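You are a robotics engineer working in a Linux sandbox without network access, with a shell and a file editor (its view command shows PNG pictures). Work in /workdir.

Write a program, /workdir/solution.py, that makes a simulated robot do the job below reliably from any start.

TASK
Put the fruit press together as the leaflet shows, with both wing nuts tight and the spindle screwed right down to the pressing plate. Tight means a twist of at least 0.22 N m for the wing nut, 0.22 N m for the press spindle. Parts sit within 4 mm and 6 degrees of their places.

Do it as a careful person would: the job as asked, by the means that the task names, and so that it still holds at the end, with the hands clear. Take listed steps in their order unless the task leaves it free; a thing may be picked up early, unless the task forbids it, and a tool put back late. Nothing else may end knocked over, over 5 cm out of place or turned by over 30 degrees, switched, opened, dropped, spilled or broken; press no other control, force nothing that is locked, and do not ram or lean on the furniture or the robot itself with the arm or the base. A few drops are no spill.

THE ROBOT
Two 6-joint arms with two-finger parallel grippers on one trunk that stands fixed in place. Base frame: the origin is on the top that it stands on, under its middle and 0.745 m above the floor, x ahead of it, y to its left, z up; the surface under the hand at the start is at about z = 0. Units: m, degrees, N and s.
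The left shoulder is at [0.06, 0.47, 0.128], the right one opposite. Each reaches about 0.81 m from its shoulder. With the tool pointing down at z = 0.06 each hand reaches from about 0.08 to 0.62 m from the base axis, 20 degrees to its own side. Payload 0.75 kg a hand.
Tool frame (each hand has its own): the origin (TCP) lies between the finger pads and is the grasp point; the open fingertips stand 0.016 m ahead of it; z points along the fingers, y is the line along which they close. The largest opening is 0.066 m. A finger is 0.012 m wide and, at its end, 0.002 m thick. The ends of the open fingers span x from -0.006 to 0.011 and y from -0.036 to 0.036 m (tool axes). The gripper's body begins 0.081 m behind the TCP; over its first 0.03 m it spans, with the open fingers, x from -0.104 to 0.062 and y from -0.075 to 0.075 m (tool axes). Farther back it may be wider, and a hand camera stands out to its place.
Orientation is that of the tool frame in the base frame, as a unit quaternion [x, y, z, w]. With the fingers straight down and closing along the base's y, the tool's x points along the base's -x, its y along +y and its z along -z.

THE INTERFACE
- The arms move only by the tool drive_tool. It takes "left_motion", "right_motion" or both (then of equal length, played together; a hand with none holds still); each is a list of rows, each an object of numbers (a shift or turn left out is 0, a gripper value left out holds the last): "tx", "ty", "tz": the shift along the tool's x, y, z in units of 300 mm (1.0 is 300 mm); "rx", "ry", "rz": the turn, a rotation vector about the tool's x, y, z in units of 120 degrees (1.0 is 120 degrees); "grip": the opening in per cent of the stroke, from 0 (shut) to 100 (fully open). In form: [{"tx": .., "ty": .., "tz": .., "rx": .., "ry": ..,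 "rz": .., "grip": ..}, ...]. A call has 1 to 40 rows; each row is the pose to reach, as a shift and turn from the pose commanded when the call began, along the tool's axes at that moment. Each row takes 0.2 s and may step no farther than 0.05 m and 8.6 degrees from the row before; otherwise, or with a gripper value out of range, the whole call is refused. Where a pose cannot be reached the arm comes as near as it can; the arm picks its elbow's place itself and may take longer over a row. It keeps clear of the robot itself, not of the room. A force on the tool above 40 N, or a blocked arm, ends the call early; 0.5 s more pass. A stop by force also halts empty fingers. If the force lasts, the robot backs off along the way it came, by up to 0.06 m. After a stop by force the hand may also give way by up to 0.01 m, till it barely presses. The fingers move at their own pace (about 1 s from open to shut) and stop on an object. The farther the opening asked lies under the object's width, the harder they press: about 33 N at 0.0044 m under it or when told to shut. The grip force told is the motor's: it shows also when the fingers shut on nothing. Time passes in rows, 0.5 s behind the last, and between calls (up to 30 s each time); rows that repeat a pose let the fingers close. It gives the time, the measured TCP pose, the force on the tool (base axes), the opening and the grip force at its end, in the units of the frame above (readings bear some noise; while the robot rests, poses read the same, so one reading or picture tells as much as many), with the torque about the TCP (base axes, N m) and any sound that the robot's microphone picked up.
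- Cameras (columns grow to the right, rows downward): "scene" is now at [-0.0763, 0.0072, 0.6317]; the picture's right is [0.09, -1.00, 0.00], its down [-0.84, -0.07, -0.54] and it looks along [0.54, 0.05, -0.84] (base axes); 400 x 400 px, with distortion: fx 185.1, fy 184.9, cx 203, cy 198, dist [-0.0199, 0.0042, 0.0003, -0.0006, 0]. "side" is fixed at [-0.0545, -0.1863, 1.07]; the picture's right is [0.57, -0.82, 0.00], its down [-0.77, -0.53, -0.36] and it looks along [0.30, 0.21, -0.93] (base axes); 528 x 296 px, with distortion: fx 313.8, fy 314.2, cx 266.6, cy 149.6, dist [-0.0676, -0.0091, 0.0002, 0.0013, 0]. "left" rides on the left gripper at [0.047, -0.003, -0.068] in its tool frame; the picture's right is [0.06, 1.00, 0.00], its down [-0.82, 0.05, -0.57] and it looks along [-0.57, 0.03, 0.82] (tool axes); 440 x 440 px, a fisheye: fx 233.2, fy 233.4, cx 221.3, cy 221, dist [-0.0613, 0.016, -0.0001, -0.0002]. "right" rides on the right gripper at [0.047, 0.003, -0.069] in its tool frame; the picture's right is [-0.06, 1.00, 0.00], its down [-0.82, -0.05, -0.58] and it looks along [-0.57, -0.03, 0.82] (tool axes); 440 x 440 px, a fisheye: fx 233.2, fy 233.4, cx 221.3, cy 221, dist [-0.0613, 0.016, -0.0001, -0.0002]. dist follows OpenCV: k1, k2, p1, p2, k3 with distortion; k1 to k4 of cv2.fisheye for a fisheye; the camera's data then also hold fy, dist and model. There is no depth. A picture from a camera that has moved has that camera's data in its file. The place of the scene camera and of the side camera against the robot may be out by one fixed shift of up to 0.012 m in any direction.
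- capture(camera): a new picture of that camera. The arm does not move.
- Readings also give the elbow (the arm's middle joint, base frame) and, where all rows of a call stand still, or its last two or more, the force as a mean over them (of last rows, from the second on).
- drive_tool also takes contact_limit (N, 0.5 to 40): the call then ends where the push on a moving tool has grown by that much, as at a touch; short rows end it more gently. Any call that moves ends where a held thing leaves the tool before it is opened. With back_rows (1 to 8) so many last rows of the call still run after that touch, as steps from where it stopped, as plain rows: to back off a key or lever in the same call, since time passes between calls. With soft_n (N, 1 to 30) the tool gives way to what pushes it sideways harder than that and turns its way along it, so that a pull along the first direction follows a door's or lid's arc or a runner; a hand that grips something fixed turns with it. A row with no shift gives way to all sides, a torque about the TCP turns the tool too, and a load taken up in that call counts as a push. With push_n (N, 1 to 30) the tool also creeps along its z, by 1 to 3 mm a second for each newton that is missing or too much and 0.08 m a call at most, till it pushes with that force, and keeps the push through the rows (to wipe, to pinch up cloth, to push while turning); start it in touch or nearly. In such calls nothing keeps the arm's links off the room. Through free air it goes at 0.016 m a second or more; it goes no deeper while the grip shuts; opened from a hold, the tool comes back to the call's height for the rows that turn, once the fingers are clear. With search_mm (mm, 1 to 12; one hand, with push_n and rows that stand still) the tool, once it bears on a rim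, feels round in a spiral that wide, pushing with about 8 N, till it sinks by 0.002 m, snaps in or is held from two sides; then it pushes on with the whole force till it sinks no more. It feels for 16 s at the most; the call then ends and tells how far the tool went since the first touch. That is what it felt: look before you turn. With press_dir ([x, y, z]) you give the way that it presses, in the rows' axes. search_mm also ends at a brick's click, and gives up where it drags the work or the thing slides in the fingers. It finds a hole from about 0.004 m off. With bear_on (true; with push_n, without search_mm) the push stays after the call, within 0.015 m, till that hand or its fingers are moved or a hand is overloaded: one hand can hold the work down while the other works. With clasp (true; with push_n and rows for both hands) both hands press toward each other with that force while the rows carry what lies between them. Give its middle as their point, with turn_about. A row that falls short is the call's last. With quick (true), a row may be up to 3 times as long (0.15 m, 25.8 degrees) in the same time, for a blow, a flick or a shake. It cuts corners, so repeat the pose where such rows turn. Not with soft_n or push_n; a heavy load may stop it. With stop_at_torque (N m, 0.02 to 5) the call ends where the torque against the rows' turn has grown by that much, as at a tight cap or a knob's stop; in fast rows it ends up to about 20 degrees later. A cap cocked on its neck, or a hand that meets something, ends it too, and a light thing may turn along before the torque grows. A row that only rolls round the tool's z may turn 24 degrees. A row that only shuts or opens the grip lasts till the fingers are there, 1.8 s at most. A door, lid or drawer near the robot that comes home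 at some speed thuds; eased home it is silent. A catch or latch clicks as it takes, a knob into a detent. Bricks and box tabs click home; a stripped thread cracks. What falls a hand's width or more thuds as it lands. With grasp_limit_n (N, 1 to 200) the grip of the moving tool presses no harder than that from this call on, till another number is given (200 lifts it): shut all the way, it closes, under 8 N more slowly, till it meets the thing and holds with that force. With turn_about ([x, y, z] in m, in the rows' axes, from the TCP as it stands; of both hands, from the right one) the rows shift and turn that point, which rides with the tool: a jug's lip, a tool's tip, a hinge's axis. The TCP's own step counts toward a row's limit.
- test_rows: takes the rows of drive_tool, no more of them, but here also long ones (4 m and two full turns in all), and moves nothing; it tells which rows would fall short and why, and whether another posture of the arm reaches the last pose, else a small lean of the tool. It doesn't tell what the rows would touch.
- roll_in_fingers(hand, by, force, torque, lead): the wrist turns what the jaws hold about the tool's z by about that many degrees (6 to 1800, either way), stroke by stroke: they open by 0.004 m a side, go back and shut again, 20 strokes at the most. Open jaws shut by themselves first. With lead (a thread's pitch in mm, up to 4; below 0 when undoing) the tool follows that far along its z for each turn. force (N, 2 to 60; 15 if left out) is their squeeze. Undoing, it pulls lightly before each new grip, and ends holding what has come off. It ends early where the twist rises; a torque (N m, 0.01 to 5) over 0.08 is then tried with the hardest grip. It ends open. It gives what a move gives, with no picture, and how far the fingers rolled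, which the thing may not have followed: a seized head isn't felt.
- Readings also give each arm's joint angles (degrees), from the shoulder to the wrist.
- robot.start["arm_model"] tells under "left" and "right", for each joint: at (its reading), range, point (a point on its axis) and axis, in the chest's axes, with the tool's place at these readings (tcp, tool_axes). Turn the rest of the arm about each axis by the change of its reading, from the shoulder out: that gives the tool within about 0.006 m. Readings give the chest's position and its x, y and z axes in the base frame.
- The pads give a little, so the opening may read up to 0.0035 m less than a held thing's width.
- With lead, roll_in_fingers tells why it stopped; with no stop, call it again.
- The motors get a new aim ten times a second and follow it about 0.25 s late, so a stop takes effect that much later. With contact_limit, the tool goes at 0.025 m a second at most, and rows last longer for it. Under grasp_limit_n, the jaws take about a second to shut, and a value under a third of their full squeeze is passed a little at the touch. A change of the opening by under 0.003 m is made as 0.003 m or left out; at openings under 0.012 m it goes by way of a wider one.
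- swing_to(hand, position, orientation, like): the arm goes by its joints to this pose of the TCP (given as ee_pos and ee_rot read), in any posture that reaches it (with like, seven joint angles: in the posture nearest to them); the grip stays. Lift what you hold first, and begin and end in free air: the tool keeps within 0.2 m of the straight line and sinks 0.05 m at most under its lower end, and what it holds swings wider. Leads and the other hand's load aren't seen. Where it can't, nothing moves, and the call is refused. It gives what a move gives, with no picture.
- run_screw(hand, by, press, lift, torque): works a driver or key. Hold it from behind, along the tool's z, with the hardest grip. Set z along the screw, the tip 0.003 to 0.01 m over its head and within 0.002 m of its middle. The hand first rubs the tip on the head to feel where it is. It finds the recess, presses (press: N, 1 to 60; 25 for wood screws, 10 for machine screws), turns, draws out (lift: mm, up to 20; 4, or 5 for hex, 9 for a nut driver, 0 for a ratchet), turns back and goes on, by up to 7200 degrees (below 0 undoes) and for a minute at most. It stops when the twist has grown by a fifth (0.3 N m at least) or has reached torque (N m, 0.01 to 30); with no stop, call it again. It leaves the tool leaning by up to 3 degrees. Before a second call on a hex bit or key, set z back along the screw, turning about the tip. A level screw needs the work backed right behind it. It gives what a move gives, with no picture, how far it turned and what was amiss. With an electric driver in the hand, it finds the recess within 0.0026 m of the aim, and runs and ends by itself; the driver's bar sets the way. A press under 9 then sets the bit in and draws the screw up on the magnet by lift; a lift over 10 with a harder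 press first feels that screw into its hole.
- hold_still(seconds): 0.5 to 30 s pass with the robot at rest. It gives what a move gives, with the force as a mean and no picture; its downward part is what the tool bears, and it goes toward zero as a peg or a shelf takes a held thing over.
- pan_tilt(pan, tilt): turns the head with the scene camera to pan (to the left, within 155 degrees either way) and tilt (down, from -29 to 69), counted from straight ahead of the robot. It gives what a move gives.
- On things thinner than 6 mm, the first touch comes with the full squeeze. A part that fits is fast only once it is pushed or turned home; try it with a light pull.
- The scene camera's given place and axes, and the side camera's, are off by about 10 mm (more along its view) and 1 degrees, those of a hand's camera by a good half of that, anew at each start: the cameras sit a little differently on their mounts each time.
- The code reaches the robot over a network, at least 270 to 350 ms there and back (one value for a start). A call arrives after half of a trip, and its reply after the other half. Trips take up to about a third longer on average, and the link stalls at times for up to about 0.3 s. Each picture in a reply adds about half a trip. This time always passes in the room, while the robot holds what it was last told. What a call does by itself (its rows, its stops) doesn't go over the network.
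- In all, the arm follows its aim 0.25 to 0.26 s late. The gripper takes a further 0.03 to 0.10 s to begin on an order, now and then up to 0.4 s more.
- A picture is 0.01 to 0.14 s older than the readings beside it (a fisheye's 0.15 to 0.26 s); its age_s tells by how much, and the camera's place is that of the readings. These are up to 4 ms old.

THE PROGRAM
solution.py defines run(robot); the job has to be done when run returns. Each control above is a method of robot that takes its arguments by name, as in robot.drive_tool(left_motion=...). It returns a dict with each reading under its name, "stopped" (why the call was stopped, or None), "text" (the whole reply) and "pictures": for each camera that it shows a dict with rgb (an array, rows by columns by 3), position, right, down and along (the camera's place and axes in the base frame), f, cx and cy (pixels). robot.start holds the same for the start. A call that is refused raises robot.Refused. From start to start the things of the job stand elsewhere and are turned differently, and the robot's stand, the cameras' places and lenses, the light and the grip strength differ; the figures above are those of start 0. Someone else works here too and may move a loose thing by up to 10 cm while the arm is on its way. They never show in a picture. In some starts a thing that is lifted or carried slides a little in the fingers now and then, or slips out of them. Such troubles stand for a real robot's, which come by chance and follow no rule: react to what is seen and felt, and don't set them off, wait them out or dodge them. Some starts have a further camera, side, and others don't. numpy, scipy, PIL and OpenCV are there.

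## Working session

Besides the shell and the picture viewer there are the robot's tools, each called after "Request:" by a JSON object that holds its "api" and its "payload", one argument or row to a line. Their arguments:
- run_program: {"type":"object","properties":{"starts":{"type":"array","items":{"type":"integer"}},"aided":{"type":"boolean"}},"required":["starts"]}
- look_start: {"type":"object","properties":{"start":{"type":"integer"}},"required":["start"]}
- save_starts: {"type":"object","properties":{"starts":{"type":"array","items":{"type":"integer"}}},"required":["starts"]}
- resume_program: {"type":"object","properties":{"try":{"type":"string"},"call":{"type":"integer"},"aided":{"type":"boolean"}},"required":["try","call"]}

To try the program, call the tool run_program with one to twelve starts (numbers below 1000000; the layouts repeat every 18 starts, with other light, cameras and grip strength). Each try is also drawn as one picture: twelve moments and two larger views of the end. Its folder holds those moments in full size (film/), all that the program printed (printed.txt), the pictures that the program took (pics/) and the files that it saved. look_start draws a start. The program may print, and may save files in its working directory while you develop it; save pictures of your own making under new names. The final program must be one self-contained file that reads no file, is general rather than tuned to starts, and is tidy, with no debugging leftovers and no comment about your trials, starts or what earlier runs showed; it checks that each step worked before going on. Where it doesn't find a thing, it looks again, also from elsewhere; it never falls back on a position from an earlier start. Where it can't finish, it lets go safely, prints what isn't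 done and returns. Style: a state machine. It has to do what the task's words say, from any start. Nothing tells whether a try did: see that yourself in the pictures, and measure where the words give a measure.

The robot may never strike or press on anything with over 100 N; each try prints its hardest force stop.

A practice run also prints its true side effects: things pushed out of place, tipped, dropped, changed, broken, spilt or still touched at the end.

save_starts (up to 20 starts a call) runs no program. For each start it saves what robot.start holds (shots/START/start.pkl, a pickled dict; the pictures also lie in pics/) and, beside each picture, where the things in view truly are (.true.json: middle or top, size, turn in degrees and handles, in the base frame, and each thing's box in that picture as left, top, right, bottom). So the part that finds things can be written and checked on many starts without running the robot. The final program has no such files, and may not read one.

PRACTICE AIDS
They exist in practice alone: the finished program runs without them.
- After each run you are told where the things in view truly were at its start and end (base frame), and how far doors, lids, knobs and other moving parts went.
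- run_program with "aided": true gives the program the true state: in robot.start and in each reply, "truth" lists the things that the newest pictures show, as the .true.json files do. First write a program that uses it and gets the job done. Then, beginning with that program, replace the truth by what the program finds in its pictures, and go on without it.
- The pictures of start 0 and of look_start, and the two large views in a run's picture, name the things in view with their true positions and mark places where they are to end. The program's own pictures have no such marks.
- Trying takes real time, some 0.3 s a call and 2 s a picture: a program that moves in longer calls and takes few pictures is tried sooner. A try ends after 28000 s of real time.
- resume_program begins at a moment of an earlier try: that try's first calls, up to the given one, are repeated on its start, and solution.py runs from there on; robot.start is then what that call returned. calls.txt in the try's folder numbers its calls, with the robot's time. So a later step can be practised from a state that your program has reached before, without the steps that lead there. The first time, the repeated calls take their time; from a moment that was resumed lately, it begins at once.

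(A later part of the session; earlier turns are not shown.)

```bash
cd /workdir; cat src/a_geometry.py src/b_parts.py src/c_vision.py
```

```text
import copy
from collections import namedtuple
from contextlib import suppress

import cv2
import numpy as np
from scipy.spatial.transform import Rotation

# ------------------------------------------------------------------ geometry
# Poses are 4 x 4 matrices; lengths are in metres and angles in degrees.

MM = 0.001
X, Y, Z = np.eye(3)
norm, inv = np.linalg.norm, np.linalg.inv


def unit(v):
    return np.asarray(v, float) / norm(v)


def pose(R=np.eye(3), p=(0, 0, 0)):
    T = np.eye(4)
    T[:3, :3], T[:3, 3] = R, p
    return T


def shift(p):
    return pose(p=p)


def turn(axis, deg=1.0):
    return pose(Rotation.from_rotvec(np.radians(deg) * np.asarray(axis, float)).as_matrix())


def nudge(v):
    """A small motion from millimetres and degrees."""
    return shift(v[:3] * MM) @ turn(v[3:6])


def apply(T, P):
    return np.asarray(P, float) @ T[:3, :3].T + T[:3, 3]


def rotvec(T):
    return np.degrees(Rotation.from_matrix(T[:3, :3]).as_rotvec())


def gap(A, B):
    """Distance and angle between two poses."""
    return norm(A[:3, 3] - B[:3, 3]), norm(rotvec(inv(A) @ B))


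def blend(A, B, s):
    return pose((A @ turn(rotvec(inv(A) @ B), s))[:3, :3], A[:3, 3] + s * (B[:3, 3] - A[:3, 3]))


def about(p, T):
    """The motion T carried out about the point p."""
    return shift(p) @ T @ shift(-np.asarray(p))


def up(dz):
    return shift([0, 0, dz])


def heading(v):
    return np.degrees(np.arctan2(v[1], v[0]))


def angle(a, b):
    return np.degrees(np.arctan2(norm(np.cross(a, b)), np.dot(a, b)))


def wrap(deg, period=360):
    return (deg + period / 2) % period - period / 2


def placed(x, y, yaw=0.0, z=0.0):
    return shift([x, y, z]) @ turn(Z, yaw)


def level(T):
    """The pose T with its z axis set upright."""
    return placed(T[0, 3], T[1, 3], heading(T[:3, 0]), T[2, 3])


def circle(r, n=12):
    a = np.arange(n) * 2 * np.pi / n
    return r * np.c_[np.cos(a), np.sin(a)]


def rect(a, b):
    return np.array([[a, b], [-a, b], [-a, -b], [a, -b]]) / 2


def loft(rings):
    """A solid from (outline, height) rings that run outward, up and inward again."""
    return np.array([np.c_[outline, np.full(len(outline), z)] for outline, z in rings])


def lathe(profile, n=32):
    return loft([(circle(r, n), z) for r, z in profile])


def prism(outline, z0, z1):
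    outline = np.array(outline, float)
    middle = outline * 0 + outline.mean(0)
    return loft([(middle, z0), (outline, z0), (outline, z1), (middle, z1)])


def rod(r, z0, z1, n=24):
    return prism(circle(r, n), z0, z1)


def bore(r, z0, z1):
    """The two rims of a hole through another solid."""
    return lathe([(r, z0), (r + 1, z0 + 0.5), (r + 1, z1 - 0.5), (r, z1)], 20)


def pick(fields, keep):
    return {name: values[keep] for name, values in fields.items()}


class Shape:
    """A part's outline and faces, from (finish, solid) pairs in millimetres."""

    def __init__(self, solids):
        self.solids, edges, faces = solids, [], []
        for finish, grid in solids:
            a = grid * MM
            b, d = np.roll(a, -1, 1), np.roll(a, -1, 0)
            c = np.roll(b, -1, 0)
            n = np.cross(c - a, d - b)
            n /= norm(n, axis=-1, keepdims=True) + 1e-15
            for p, q, m in ((a, b, np.roll(n, 1, 0)), (d, a, np.roll(n, 1, 1))):
                edges.append([v.reshape(-1, 3) for v in (p, q, n, m)] + [np.full(n.size // 3, finish)])
            faces += [np.stack(corners, -2).reshape(-1, 3, 3) for corners in ((a, b, c), (a, c, d))]
        A, B, N1, N2, finish = map(np.concatenate, zip(*edges))
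        convex = np.sum(np.cross(N1, N2) * (B - A), 1) > 1e-9
        self.all = dict(A=A, B=B, N1=N1, N2=N2, finish=finish, index=np.arange(len(A)))
        self.lines = pick(self.all, convex)
        faces = np.concatenate(faces)
        normals = np.cross(faces[:, 1] - faces[:, 0], faces[:, 2] - faces[:, 0])
        real = norm(normals, axis=1) > 1e-12
        self.faces, self.normals = faces[real], normals[real]

    def depth(self, eye, P):
        """The share of the way from the eye to each point at which a face is first met."""
        faces = self.faces - eye
        height = np.sum(self.normals * faces[:, 0], 1)
        front = height < 0
        faces, height, normals, rays = faces[front], height[front], self.normals[front], P - eye
        hit = np.ones((len(rays), len(faces)), bool)
        for k in range(3):
            hit &= rays @ np.cross(faces[:, k], faces[:, (k + 1) % 3]).T <= 0
        i, j = np.nonzero(hit)
        share = np.full(len(rays), np.inf)
        np.minimum.at(share, i, height[j] / np.minimum(np.sum(rays[i] * normals[j], 1), -1e-20))
        return share

    def edges(self, eye, spacing):
        """Points on the edges that the eye sees, about `spacing` radians apart."""
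        E = dict(self.lines)
        E['front1'], E['front2'] = (np.sum((eye - E['A']) * E[n], 1) > 0 for n in ('N1', 'N2'))
        E['rim'] = E['front1'] != E['front2']
        E = pick(E, E['rim'] | (E['front1'] & (np.sum(E['N1'] * E['N2'], 1) < 0.6)))
        sight = eye - E['A']
        steps = norm(np.cross(E['B'] - E['A'], sight), axis=1) / np.sum(sight ** 2, 1) / spacing
        total = np.r_[0, np.cumsum(steps)]
        marks = np.arange(0.5, total[-1])
        k = np.searchsorted(total, marks) - 1
        E = pick(E, k)
        E['t'] = ((marks - total[k]) / steps[k])[:, None]
        E['P'] = E['A'] + E['t'] * (E['B'] - E['A'])
        E['D'] = (E['B'] - E['A']) / norm(E['B'] - E['A'], axis=1, keepdims=True)
        E['out'] = E['N1'] + E['N2']
        E = pick(E, self.depth(eye, E['P'] + 0.1 * MM * E['out']) > 0.998)
        E['free'] = E['rim'] & np.isinf(self.depth(eye, E['P'] + 0.5 * MM * E['out']))
        return E

# --------------------------------------------------------------------- parts
# Sizes in millimetres. Each part's origin is under its middle as it stands in the finished press.

SOCKET_RING, SOCKET_FLOOR, SOCKET_TOP = 60.5, 26.5, 43.0
POST, POST_TOP, STUD_TOP = 105.0, 150.0, 173.0
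STAVE_LENGTH, PLATE_HEIGHT, BEAM_HEIGHT, BLOCK_HEIGHT = 95.0, 112.5, 12.0, 34.5
HOOP_SEAT, PLATE_FLOOR = 110.5, 26.0
SLOTS = [shift([x * MM, 0, 0.012]) for x in range(-100, 101, 40)]


def base_solids():
    outer, inner = rect(17.9, 30.7), rect(10.7, 24.1)
    socket = loft([(outer, 21), (outer, SOCKET_TOP), (inner, SOCKET_TOP), (inner, 21)]) + [SOCKET_RING, 0, 0]
    solids = [('dish', lathe([(0, 13), (84.5, 13), (90, 40.2), (85.7, 40.2), (81, 22), (0, 22)], 60)),
              ('dish', apply(turn(Y, -90), rod(6.9, 84, 110, 12)) + [0, 0, 18.5])]
    solids += [('dish', apply(turn(Z, 30 * k), socket)) for k in range(12)]
    for y in (POST, -POST):
        solids += [('steel', rod(7.4, 21, POST_TOP, 16) + [0, y, 0]), ('steel', rod(4.1, POST_TOP - 1, STUD_TOP, 16) + [0, y, 0]),
                   ('dish', prism(rect(27.8, 35), 13, 22.5) + [0, y - 4 * np.sign(y), 0])]
    return solids


def nut_solids():
    wing = apply(turn(X, 90), prism([(8.5, 2.6), (18.9, 8.2), (20.9, 21.4), (13.1, 22.2), (7.6, 12.3)], -1.4, 1.4))
    return [('brass', rod(9, 0, 12.1, 20)), ('hole', bore(4.3, 0, 12.1)), ('brass', wing), ('brass', apply(turn(Z, 180), wing))]


def spindle_solids():
    handle = lathe([(0, -31.5), (5.9, -31.5), (7.4, -30), (7.4, 30), (5.9, 31.5), (0, 31.5)], 16)
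    return [('red', apply(turn(Y, 90), handle) + [0, 0, 76]), ('steel', rod(10.9, 66, 85, 20)),
            ('steel', lathe([(0, 0), (3.9, 0), (5.4, 2), (5.4, 67), (0, 67)], 16))]


def rack_solids():
    outer, inner = rect(36.2, 22), rect(28.8, 14)
    collar = loft([(outer, 11), (outer, 28), (inner, 28), (inner, 11)])
    return [('wood', prism(rect(249.5, 59.5), 0, 12))] + [('wood', collar + [x, 0, 0]) for x in range(-100, 101, 40)]


SHAPES = {
    'base': Shape(base_solids()),
    'rack': Shape(rack_solids()),
    'stave': Shape([('pale', loft([(rect(0, 0), 0), (rect(21.2, 8.6), 0), (rect(23.6, 10.6), 3), (rect(23.6, 10.6), STAVE_LENGTH),
                                   (rect(0, 0), STAVE_LENGTH)]))]),
    'hoop': Shape([('steel', lathe([(69.5, 1), (71.3, 1), (71.3, 14), (55.2, 14), (55.2, 13.5), (69.5, 13.5)], 60))]),
    'plate': Shape([('wood', rod(50.8, 0, 13.5, 40)), ('steel', lathe([(0, 13), (24, 13), (24, 15), (11, 23), (0, 23)], 24)),
                    ('steel', rod(11, 20, 112)), ('steel', rod(14.1, 111.5, PLATE_HEIGHT))]),
    'beam': Shape([('green', prism(rect(237, 29.4), 0, BEAM_HEIGHT))] +
                  [('hole', bore(r, 0, BEAM_HEIGHT) + [x, 0, 0]) for x, r in ((0, 6.4), (POST, 4.5), (-POST, 4.5))]),
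    'nut': Shape(nut_solids()),
    'spindle': Shape(spindle_solids()),
    'block': Shape([('wood', prism(rect(59.3, 59.3), 0, BLOCK_HEIGHT)), ('hole', bore(7, 5, BLOCK_HEIGHT))]),
}


def row(xs, *ys):
    return [(x, y) for x in xs for y in ys]


# How things look on the table: (colour, weight, height, points); a negative weight marks where the colour ends.
PROBES = {
    'base': [('green', 3, 40, circle(80, 24)), ('green', 1, 22, circle(25, 6)), ('green', -2, 38, circle(102, 10)[[0, 1, 2, 3, 4, 6, 7, 8, 9]]),
             ('green', 0.7, 20, [(-102, 0)] + row((-11, 11), -108, 108))],
    'rack': [('wood', 2, 12, row(range(-115, 116, 23), -23, 23)), ('wood', -2, 4, row(range(-115, 116, 46), -42, 42) + row((-136, 136), -20, 0, 20)),
             ('pale', 1, 100, row(range(-100, 101, 40), 0))],
    'hoop': [('steel', 2, 14, circle(63, 16)), ('steel', -1, 14, circle(44, 10)), ('steel', -1, 14, circle(83, 16))],
    'plate': [('steel', 1, 18, circle(16, 6)), ('wood', 2, 13, circle(39, 12)), ('wood', -1, 6, circle(64, 12)), ('steel', 0.5, 112, circle(6, 3))],
    'beam': [('green', 2, 12, row(range(-112, 113, 16), 0)), ('green', -1.5, 8, row(range(-105, 106, 30), -26, 26)), ('green', -0.5, 8, row((-130, 130), 0))],
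    'block': [('wood', 2, 34, row((-22, 0, 22), -22, 22) + row((-22, 22), 0)), ('wood', -2, 17, circle(54, 12))],
    'pot': [('clay', 1, 25, circle(18, 6)), ('clay', 1, 70, circle(28, 8)), ('clay', -0.7, 20, circle(70, 12))],
    'leaflet': [('steel', 2, 10, row((6,), *range(-200, 201, 40))), ('steel', -2, 0, row((-12,), *range(-200, 201, 40)))] +
               [('steel', weight, z, row((0.58 * z,), -y, y)) for z in (30, 90, 150) for weight, y in ((0.4, 206), (-0.4, 238))],
    'nut': [('brass', 2, 10, circle(5, 4)), ('brass', -1, 10, circle(32, 8))],
    'spindle': [('red', 2, 11, row((-25, -17, 17, 25), 38)), ('red', -1, 11, row((-44, 0, 44), 38) + row((-22, 22), 20, 56)),
                ('steel', 1, 9, row((0,), -30, -15, 0, 15, 38))],
}

# -------------------------------------------------------------------- vision

# Colour directions that are higher on a finish than on the table, which is scaled to (1, 1, 1).
CUES = {'green': (-1, 1, 0), 'dish': (-1, 1, 0), 'brass': (0.5, 0.5, -1), 'red': (1, -1, 0)}
# Corners of the finger on the +y side at zero opening: near tip, far tip, ridge, pad root, near root.
FINGER = np.array([(9.2, 0.1, 16.4), (-0.7, -0.1, 15.2), (20.5, 28, -43), (-26.2, 6.9, -55), (19.3, 6.1, -40)]) * MM
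EDGE_WORTH = 8  # the most that one straight edge counts, in points, so that short edges are not outvoted


def finger(side, opening):
    return (FINGER + [0, opening / 2, 0]) * [1, side, 1]


def sample(image, uv):
    uv = np.asarray(uv, np.float32)
    flat = uv.reshape(-1, 2)
    padded = np.resize(flat, (len(flat) // 1024 + 1, 1024, 2))
    values = cv2.remap(image, padded, None, cv2.INTER_LINEAR)
    return values.reshape((-1,) + image.shape[2:])[:len(flat)].reshape(uv.shape[:-1] + image.shape[2:])


def ramp(value, low, high):
    return np.clip((value - low) / (high - low), 0, 1)


class View:
    """A picture with its camera's pose, its colours taken relative to the table's."""

    def __init__(self, picture, T=None):
        axes = np.c_[picture['right'], picture['down'], picture['along']]
        self.T = pose(Rotation.from_matrix(axes).as_matrix(), picture['position']) if T is None else T
        self.focal = np.array([picture['f'], picture.get('fy', picture['f'])])
        self.centre = np.array([picture['cx'], picture['cy']], float)
        self.k = np.array(picture.get('dist', np.zeros(5)), float)
        self.fisheye = picture.get('model') == 'fisheye'
        self.rgb = cv2.GaussianBlur(picture['rgb'].astype(np.float32), (0, 0), 0.6)
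        v, u = np.indices(self.rgb.shape[:2])
        self.valid = np.float32(np.hypot(u - self.centre[0], v - self.centre[1]) < (230 if self.fisheye else 1e4))
        self.valid[[0, -1]] = self.valid[:, [0, -1]] = 0
        self.balance()

    def balance(self):
        grid = np.stack(np.meshgrid(np.arange(0.05, 0.56, 0.006), np.arange(-0.5, 0.5, 0.006), [0]), -1).reshape(-1, 3)
        uv = self.see(grid)
        weight = sample(self.valid, uv) / np.sum((grid - self.T[:3, 3]) ** 2, 1)
        logs = np.log(sample(self.rgb, uv) + 3)
        tone = np.c_[logs[:, 0] - logs[:, 1], logs[:, 1] - logs[:, 2], logs[:, 1]]
        weight *= (tone[:, 0] > 0.05) & (tone[:, 1] > 0.14) & (tone[:, 2] > 3.4)
        order = np.argsort(tone, 0)
        middle = np.argmax(np.cumsum(weight[order], 0) >= weight.sum() / 2, 0)
        a, b, light = tone[order[middle, range(3)], range(3)] if weight.any() else (0.23, 0.32, 4.6)
        self.img = np.float32((self.rgb + 3) / np.exp([light + a, light, light - b]))
        logs = np.log(cv2.GaussianBlur(self.img, (0, 0), 0.6) + 0.02)
        self.red, self.yellow, self.light = logs[..., 0] - logs[..., 1], logs[..., 1] - logs[..., 2], logs[..., 1]

    def hide_fingers(self, mount, opening):
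        t = np.linspace(0, 1, 12)[:, None]
        for side in (1, -1):
            near, far, ridge, root, _ = apply(inv(mount), finger(side, opening))
            top, inner = self.project(near + 0.85 * t * (ridge - near)), self.project(far + t * (root - far))
            outer = self.centre[0] + 400 * side
            outline = np.int32(np.r_[top[::-1], inner, [[inner[-1, 0], 500], [outer, 500], [outer, top[-1, 1] - 25]]])
            cv2.fillPoly(self.valid, [outline], 0)
            cv2.polylines(self.valid, [outline], True, 0, 3)
        self.balance()

    def hide(self, P):
        """Leave out the part of the picture that these points span."""
        cv2.fillConvexPoly(self.valid, cv2.convexHull(np.int32(np.round(self.see(P)))), 0)

    def without(self, hulls):
        view = copy.copy(self)
        view.valid = self.valid.copy()
        for P in hulls:
            view.hide(P)
        return view

    def project(self, P):
        """Pixels of points in the camera's frame."""
        k = self.k
        if self.fisheye:
            r = np.hypot(P[..., 0], P[..., 1]) + 1e-12
            t = np.minimum(np.arctan2(r, P[..., 2]), 1.5)
            t = t * (1 + t ** 2 * (k[0] + t ** 2 * (k[1] + t ** 2 * (k[2] + t ** 2 * k[3]))))
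            return P[..., :2] * (t / r)[..., None] * self.focal + self.centre
        x, y = (np.clip(P[..., i] / np.maximum(P[..., 2], 1e-6), -1.6, 1.6) for i in (0, 1))
        r2 = x * x + y * y
        g = 1 + r2 * (k[0] + r2 * (k[1] + r2 * k[4])) + 2 * k[2] * y + 2 * k[3] * x
< truncated 75 characters >focal + self.centre

    def see(self, P):
        return self.project(apply(inv(self.T), P))

    def across(self, T, E):
        """Pixels and outward pixel normals of the edge points E at the pose T in the camera's frame."""
        uv = self.project(apply(T, E['P']))
        along, out = (self.project(apply(T, E['P'] + 1e-5 * E[name])) - uv for name in ('D', 'out'))
        normal = along[:, ::-1] * [1, -1] / (norm(along, axis=1, keepdims=True) + 1e-12)
        return uv, normal * np.where(np.sum(normal * out, 1) < 0, -1, 1)[:, None]

    def steps(self, uv, normal, E, reach):
        """Offsets and strengths of the colour steps along each normal, and which points are in view."""
        s = np.arange(-reach - 1.25, reach + 1.3, 0.5)
        line = uv[:, None] + s[:, None] * normal[:, None]
        side = (normal[:, ::-1] * [1, -1])[:, None]
        colour = sum(sample(self.img, line + k * side) for k in (-1, 0, 1)) / 3
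        valid = sample(self.valid, line) > 0.99
        valid = valid[:, :-3] & valid[:, 3:]
        drop = (colour[:, :-3] - colour[:, 3:])
        step = np.where(E['cue'].any(1)[:, None], np.einsum('nsc,nc->ns', drop, E['cue']), norm(drop, axis=2) / 1.73)
        a, b, c = step[:, :-2], step[:, 1:-1], step[:, 2:]
        peak = (b > a) & (b >= c) & (b > 0) & valid[:, :-2] & valid[:, 2:]
        offset = s[1:-4] + 0.75 + np.clip(0.25 * (a - c) / np.minimum(a - 2 * b + c, -1e-6), -0.5, 0.5)
        contrast = (b / ((colour[:, 1:-4] + colour[:, 4:-1]).mean(2) / 2 + 0.22)) ** 2
        strength = np.where(peak, contrast / (contrast + 0.07 ** 2), 0)
        strength[E['pale']] *= ramp(colour[E['pale'], :-5, 0], 0.4, 0.65)
        best = np.argsort(-strength, 1)[:, :5]
        return np.take_along_axis(offset, best, 1), np.take_along_axis(strength, best, 1), valid[:, valid.shape[1] // 2]


def outline(shape, view, T, others=(), spacing=0.014):
    """The edge points of a shape at T in the camera's frame, each with its colour cue and weight."""
    E = shape.edges(inv(T)[:3, 3], spacing)
    for other, U in others:
        U = inv(U) @ view.T
        E = pick(E, other.depth(U[:3, 3], apply(U @ T, E['P'])) > 0.995)
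    E['cue'], E['w'] = np.zeros((len(E['P']), 3)), np.where(E['rim'], 1.0, 0.5)
    for finish, cue in CUES.items():
        E['cue'][(E['finish'] == finish) & E['free']] = cue
    E['pale'] = (E['finish'] == 'pale') & E['rim']
    inside = (E['finish'] == 'dish') & ~E['free']
    top1, top2 = E['N1'][:, 2] > 0.9, E['N2'][:, 2] > 0.9
    E['cue'][inside], E['w'][inside] = Y, 0.5 * (top1 | top2)[inside]
    E['out'][inside] = np.where(top1[:, None], E['N2'], E['N1'])[inside]
    E['w'] *= np.minimum(1, EDGE_WORTH / np.bincount(E['index'])[E['index']])
    return pick(E, E['w'] > 0)


def nearest_step(offset, strength, expected, width, floor):
    w = strength * np.exp(-0.5 * ((offset - expected[:, None]) / width) ** 2)
    total = w.sum(1)
    return (w * offset).sum(1) / (total + 1e-12), total / (total + floor)


def scout(J, offset, strength, weight, sigma):
    """The parameters that meet the most edges, sought by sampling over their whole spread."""
    rng, bins = np.random.default_rng(0), np.arange(-40, 40.1, 0.5)
    centres, spread = np.zeros((1, len(sigma))), 1.3 * np.asarray(sigma, float)
    for width, kept in ((1.8, 60), (1.3, 15), (0.9, 1)):
        table = (strength[..., None] * np.exp(-0.5 * ((offset[..., None] - bins) / width) ** 2)).max(1) * weight[:, None]
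        x = np.r_[centres, np.repeat(centres, 1800 // len(centres), 0) + spread * rng.normal(size=(1800, len(sigma)))]
        met = table[np.arange(len(J)), np.clip(np.int32(2 * x @ J.T + 80.5), 0, 160)].sum(1) / weight.sum()
        centres, spread = x[np.argsort(0.004 * np.sum((x / sigma) ** 2, 1) - met)[:kept]], spread * 0.35
    return centres[0]


def adjust(terms, sigma, reaches, wide=False):
    """Find the parameters x (zero mean, spread sigma) that lay model edges on the pictures' edges.

    A term is (view, pose in the camera's frame as a function of x, edges as a function of that pose).
    Returns x and, for each term, the share of its edges that is met and their number."""
    x = np.zeros(len(sigma))
    prior = np.diag(np.asarray(sigma, float) ** -2)
    for reach in reaches:
        rows, start = [], x
        for k, (view, where, edges) in enumerate(terms):
            T = where(x)
            E = edges(T)
            uv, normal = view.across(T, E)
            moved = [where(x + 1e-3 * e) for e in np.eye(len(x))]
            J = np.stack([np.sum((view.project(apply(U, E['P'])) - uv) * normal, 1) / 1e-3 for U in moved], 1)
            rows.append((J, *view.steps(uv, normal, E, reach), E['w'], np.full(len(uv), k)))
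        J, offset, strength, seen, weight, term = map(np.concatenate, zip(*rows))
        if not seen.any():
            return x, np.zeros(len(terms)), np.zeros(len(terms))
        if wide:
            x, wide = scout(J, offset, strength, weight * seen, sigma), False
            continue
        for width in (0.4 * reach,) * 4 + (0.28 * reach,) * 4:
            expected = J @ (x - start)
            found, trust = nearest_step(offset, strength, expected, width, 0.08)
            Jw = J.T * trust * weight / (1 + 0.4 * reach) ** 2
            x = x + np.linalg.solve(Jw @ J + prior, Jw @ (found - expected) - prior @ x)
    met = nearest_step(offset, strength, J @ (x - start), 0.8, 0.3)[1]
    count = np.bincount(term, weight * seen, len(terms))
    return x, np.bincount(term, weight * met * seen, len(terms)) / np.maximum(count, 1), count


def fit(view, shape, T, sigma, reaches=(16, 3, 2), others=(), pivot=None, spacing=0.014):
    """Refine a shape's pose; sigma is its spread in mm and degrees, in the frame `pivot`.

    Returns the pose, the share of its edge points that the picture meets, and their number."""
    pivot = shift(T[:3, 3]) if pivot is None else pivot
    moved = lambda x: pivot @ nudge(x) @ inv(pivot) @ T
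    term = view, lambda x: inv(view.T) @ moved(x), lambda U: outline(shape, view, U, others, spacing)
    x, score, count = adjust([term], sigma, reaches, reaches[0] > 10)
    return moved(x), score[0], count[0]


def fit_mount(picture, mount, opening):
    """The hand camera's pose in the tool's frame, from the open fingers' edges."""
    rows = []
    for side in (1, -1):
        corner = finger(side, opening)
        for a, b, span, n, out, cue, w in ((0, 2, (0.03, 0.85), 40, (1, 0.3, 0.5), -1, 1), (0, 1, (0.15, 0.85), 10, (0, -1, 1), -1, 1.5),
                                           (1, 3, (0.03, 0.9), 50, (-0.3, -1, 0), -1, 1), (0, 4, (0.1, 0.9), 30, (1, -1, 0), 0, 0.5)):
            line = corner[b] - corner[a]
            rows += [(corner[a] + t * line, unit(line), np.multiply(out, [1, side, 1]), [cue / 3] * 3, w, False) for t in np.linspace(*span, n)]
    E = dict(zip(('P', 'D', 'out', 'cue', 'w', 'pale'), map(np.array, zip(*rows))))
    term = View(picture), lambda x: inv(mount @ nudge(x)), lambda T: E
    x, score, _ = adjust([term], [5, 5, 5, 0.5, 0.5, 0.5], (36, 22, 12, 6, 3, 2))
    return mount @ nudge(x), score[0]


def colour_map(view, colour):
    """How well each pixel matches a colour, from 0 to 1."""
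    red, yellow, light = view.red, view.yellow, view.light
    if colour == 'green':
        return ramp(-red, 0.15, 0.3) * ramp(yellow - red, -0.05, 0.05)
    if colour == 'wood':
        return ramp(red, 0.02, 0.08) * ramp(-light, 0.1, 0.3) * ramp(-red, -0.32, -0.22)
    if colour == 'pale':
        return ramp(light, -0.1, 0.2) * ramp(yellow, -0.06, 0.0)
    if colour == 'steel':
        return ramp(-red - yellow, 0.05, 0.18) * ramp(red, -0.35, -0.25) * ramp(light, -0.6, -0.3)
    if colour == 'brass':
        return ramp(yellow, 0.08, 0.3) * ramp(red, -0.05, 0.03) * ramp(light, -1.1, -0.7)
    if colour == 'clay':
        return ramp(red, 0.12, 0.22)
    return ramp(red, 0.15, 0.45)


def search(view, kind, centre, span, step, yaws=(0,), count=1, apart=0.03, keep=None):
    """The best places for a kind of thing around a centre: a list of (score, pose on the table)."""
    pad = int(max(norm(probe[3], axis=1).max() for probe in PROBES[kind]) * MM / step) + 2
    xs, ys = (c + step * np.arange(-int(s / step) - pad, int(s / step) + pad + 1) for c, s in zip(centre, span))
    grid = np.stack(np.meshgrid(xs, ys, [0.0], indexing='ij'), -1)[:, :, 0]
    layers = [(sample((2 * colour_map(view, colour) - 1) * view.valid, view.see(grid + z * MM * Z)), weight / len(points), np.array(points) * MM)
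              for colour, weight, z, points in PROBES[kind]]
    grid = grid[pad:-pad, pad:-pad]
    scores = np.zeros((len(yaws),) + grid.shape[:2], np.float32)
    for score, yaw in zip(scores, yaws):
        for layer, weight, points in layers:
            for i, j in np.int32(np.round(points @ turn(Z, yaw)[:2, :2].T / step)) + pad:
                score += weight * layer[i:i + grid.shape[0], j:j + grid.shape[1]]
    best, found = scores.max(0) / sum(abs(probe[1]) for probe in PROBES[kind]), []
    if keep is not None:
        best[~keep(grid)] = -1
    for _ in range(count):
        i, j = np.unravel_index(best.argmax(), best.shape)
        found.append((float(best[i, j]), placed(*grid[i, j, :2], yaws[scores[:, i, j].argmax()])))
        best[norm(grid - grid[i, j], axis=2) < apart] = -1
    return found


def match(view, shape, poses, reach=0.015):
    """Of these poses, each free to slide a little on the table, the one whose silhouette covers the shape's colours best."""
    solids = [(finish, grid.reshape(-1, 3) * MM) for finish, grid in shape.solids if finish != 'hole']
    middle = apply(poses[0], np.concatenate([P for _, P in solids]).mean(0))
    pixels = (view.see(middle + MM * np.array([X, Y])) - view.see(middle)).T / MM
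    outlines = [[view.see(apply(T, P)) for _, P in solids] for T in poses]
    spread, slide = np.concatenate(sum(outlines, [])), int(min(reach * norm(pixels, 2), 40)) + 1
    corner = np.floor(spread.min(0)) - 4
    size = np.int32(np.minimum(spread.max(0) - corner + 5, 400))
    window = np.stack(np.meshgrid(*(c - slide + np.arange(n + 2 * slide) for c, n in zip(corner, size))), -1)
    maps = {finish: sample((2 * colour_map(view, finish) - 1) * view.valid, window) for finish, _ in solids}
    best = -1, None
    for T, outline in zip(poses, outlines):
        masks = {finish: np.zeros(size[::-1], np.float32) for finish in maps}
        for (finish, _), uv in zip(solids, outline):
            for other, mask in masks.items():
                cv2.fillConvexPoly(mask, cv2.convexHull(np.int32(8 * (uv - corner))), float(other == finish), shift=3)
        templates = {finish: 2 * mask - cv2.dilate(mask, np.ones((5, 5))) for finish, mask in masks.items()}
        scores = sum(cv2.matchTemplate(maps[finish], template, cv2.TM_CCORR) for finish, template in templates.items())
        _, score, _, at = cv2.minMaxLoc(scores / (sum(abs(template).sum() for template in templates.values()) + 1))
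        if score > best[0]:
            best = score, shift([*np.linalg.solve(pixels, np.array(at) - slide), 0]) @ T
    return best


def borders(views, shape, rng):
    """Points on a shape's edges, and a function that tells for many poses how well its outline runs along its colours' borders in the views."""
    lines = pick(shape.lines, shape.lines['finish'] != 'hole')
    length = norm(lines['B'] - lines['A'], axis=1)
    count = int(50 * np.pi * length.sum() / np.sum(length * np.arccos(np.sum(lines['N1'] * lines['N2'], 1).clip(-1, 1))))
    E = pick(lines, np.searchsorted(np.cumsum(length), (np.arange(count) + 0.5) / count * length.sum()))
    P, out = E['A'] + rng.random((count, 1)) * (E['B'] - E['A']), (E['N1'] + E['N2']) / norm(E['N1'] + E['N2'], axis=1, keepdims=True)
    colours, colour = np.unique(E['finish'], return_inverse=True)
    maps = [np.dstack([colour_map(view, name) for name in colours] + [view.light]) for view in views]

    def rate(R, p, reach):
        total = np.zeros(len(p))
        for view, image in zip(views, maps):
            image = np.dstack([cv2.GaussianBlur(image, (0, 0), 600 * reach), view.valid])
            eye = np.einsum('nji,nj->ni', R, view.T[:3, 3] - p)
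            i, j = np.nonzero((eye @ E['N1'].T > np.sum(P * E['N1'], 1)) != (eye @ E['N2'].T > np.sum(P * E['N2'], 1)))
            inner, outer = (sample(image, view.see(np.einsum('nij,nj->ni', R[i], P[j] + way * out[j]) + p[i])) for way in (-reach, reach))
            step = (inner - outer)[np.arange(len(j)), colour[j]] + np.minimum(abs(inner - outer)[:, -2], SHADE)
            total += np.bincount(i, step * inner[:, -1] * outer[:, -1], len(p))
        return total

    return P, rate


def strew(views, shape, centre, span):
    """Likely poses of a shape that may lie anyhow round a point of the table: many are strewn on its colour, and the best bettered."""
    rng, (finish, body) = np.random.default_rng(0), shape.solids[0]
    P, rate = borders(views, shape, rng)
    size, middle, body = np.ptp(P, axis=0).max(), P.mean(0), body.reshape(-1, 3) * MM
    cells = np.r_[centre, 0] + rng.uniform([-span, -span, 0], [span, span, 0.2], (300000, 3))
    votes = sum(sample(colour_map(view, finish) * view.valid + 0.3 * (1 - view.valid), view.see(cells)) for view in views) ** POW + 1e-9
    R = Rotation.random(12000, random_state=0).as_matrix()
    p = cells[rng.choice(len(cells), len(R), p=votes / votes.sum())] - np.einsum('nij,nj->ni', R, rng.choice(body, len(R)))
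    kept = np.argsort(-rate(R, p, size / 25))[:240]
    R, p = R[kept], p[kept]
    for step in 0.1 * 0.9 ** np.arange(24):
        noise = rng.normal(0, step, (len(R), 2400 // len(R), 6))
        noise *= rng.random(noise.shape) < 0.5
        noise[:, 0] = 0
        turned = R[:, None] @ Rotation.from_rotvec(4 * noise[..., :3].reshape(-1, 3)).as_matrix().reshape(len(R), -1, 3, 3)
        moved = (p + R @ middle)[:, None] + size * noise[..., 3:] - turned @ middle
        moved[..., 2] -= np.minimum((turned[..., 2, :] @ body.T).min(-1) + moved[..., 2], 0)
        scores = rate(turned.reshape(-1, 3, 3), moved.reshape(-1, 3), max(0.4 * step * size, 1.5 * MM)).reshape(len(R), -1)
        kept = np.argsort(-scores.max(1))[:int(0.89 * len(R))]
        R, p = turned[kept, scores.argmax(1)[kept]], moved[kept, scores.argmax(1)[kept]]
    return list(map(pose, R, p))


def fit_all(views, shape, T, sigma, others):
    """Refine a shape's pose in several views at once. Returns it and the share of its edges that they meet."""
    middle = apply(T, shape.lines['A'].mean(0))
    moved = lambda x: about(middle, nudge(x)) @ T
    terms = [(view, lambda x, view=view: inv(view.T) @ moved(x), lambda U, view=view: outline(shape, view, U, others, 0.008)) for view in views]
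    x, score, count = adjust(terms, sigma, (8, 5, 3, 2))
    return moved(x), score @ count / max(count.sum(), 60)
SHADE,POW=float(os.environ.get('SHADE',.2)),float(os.environ.get('POW',8))
```

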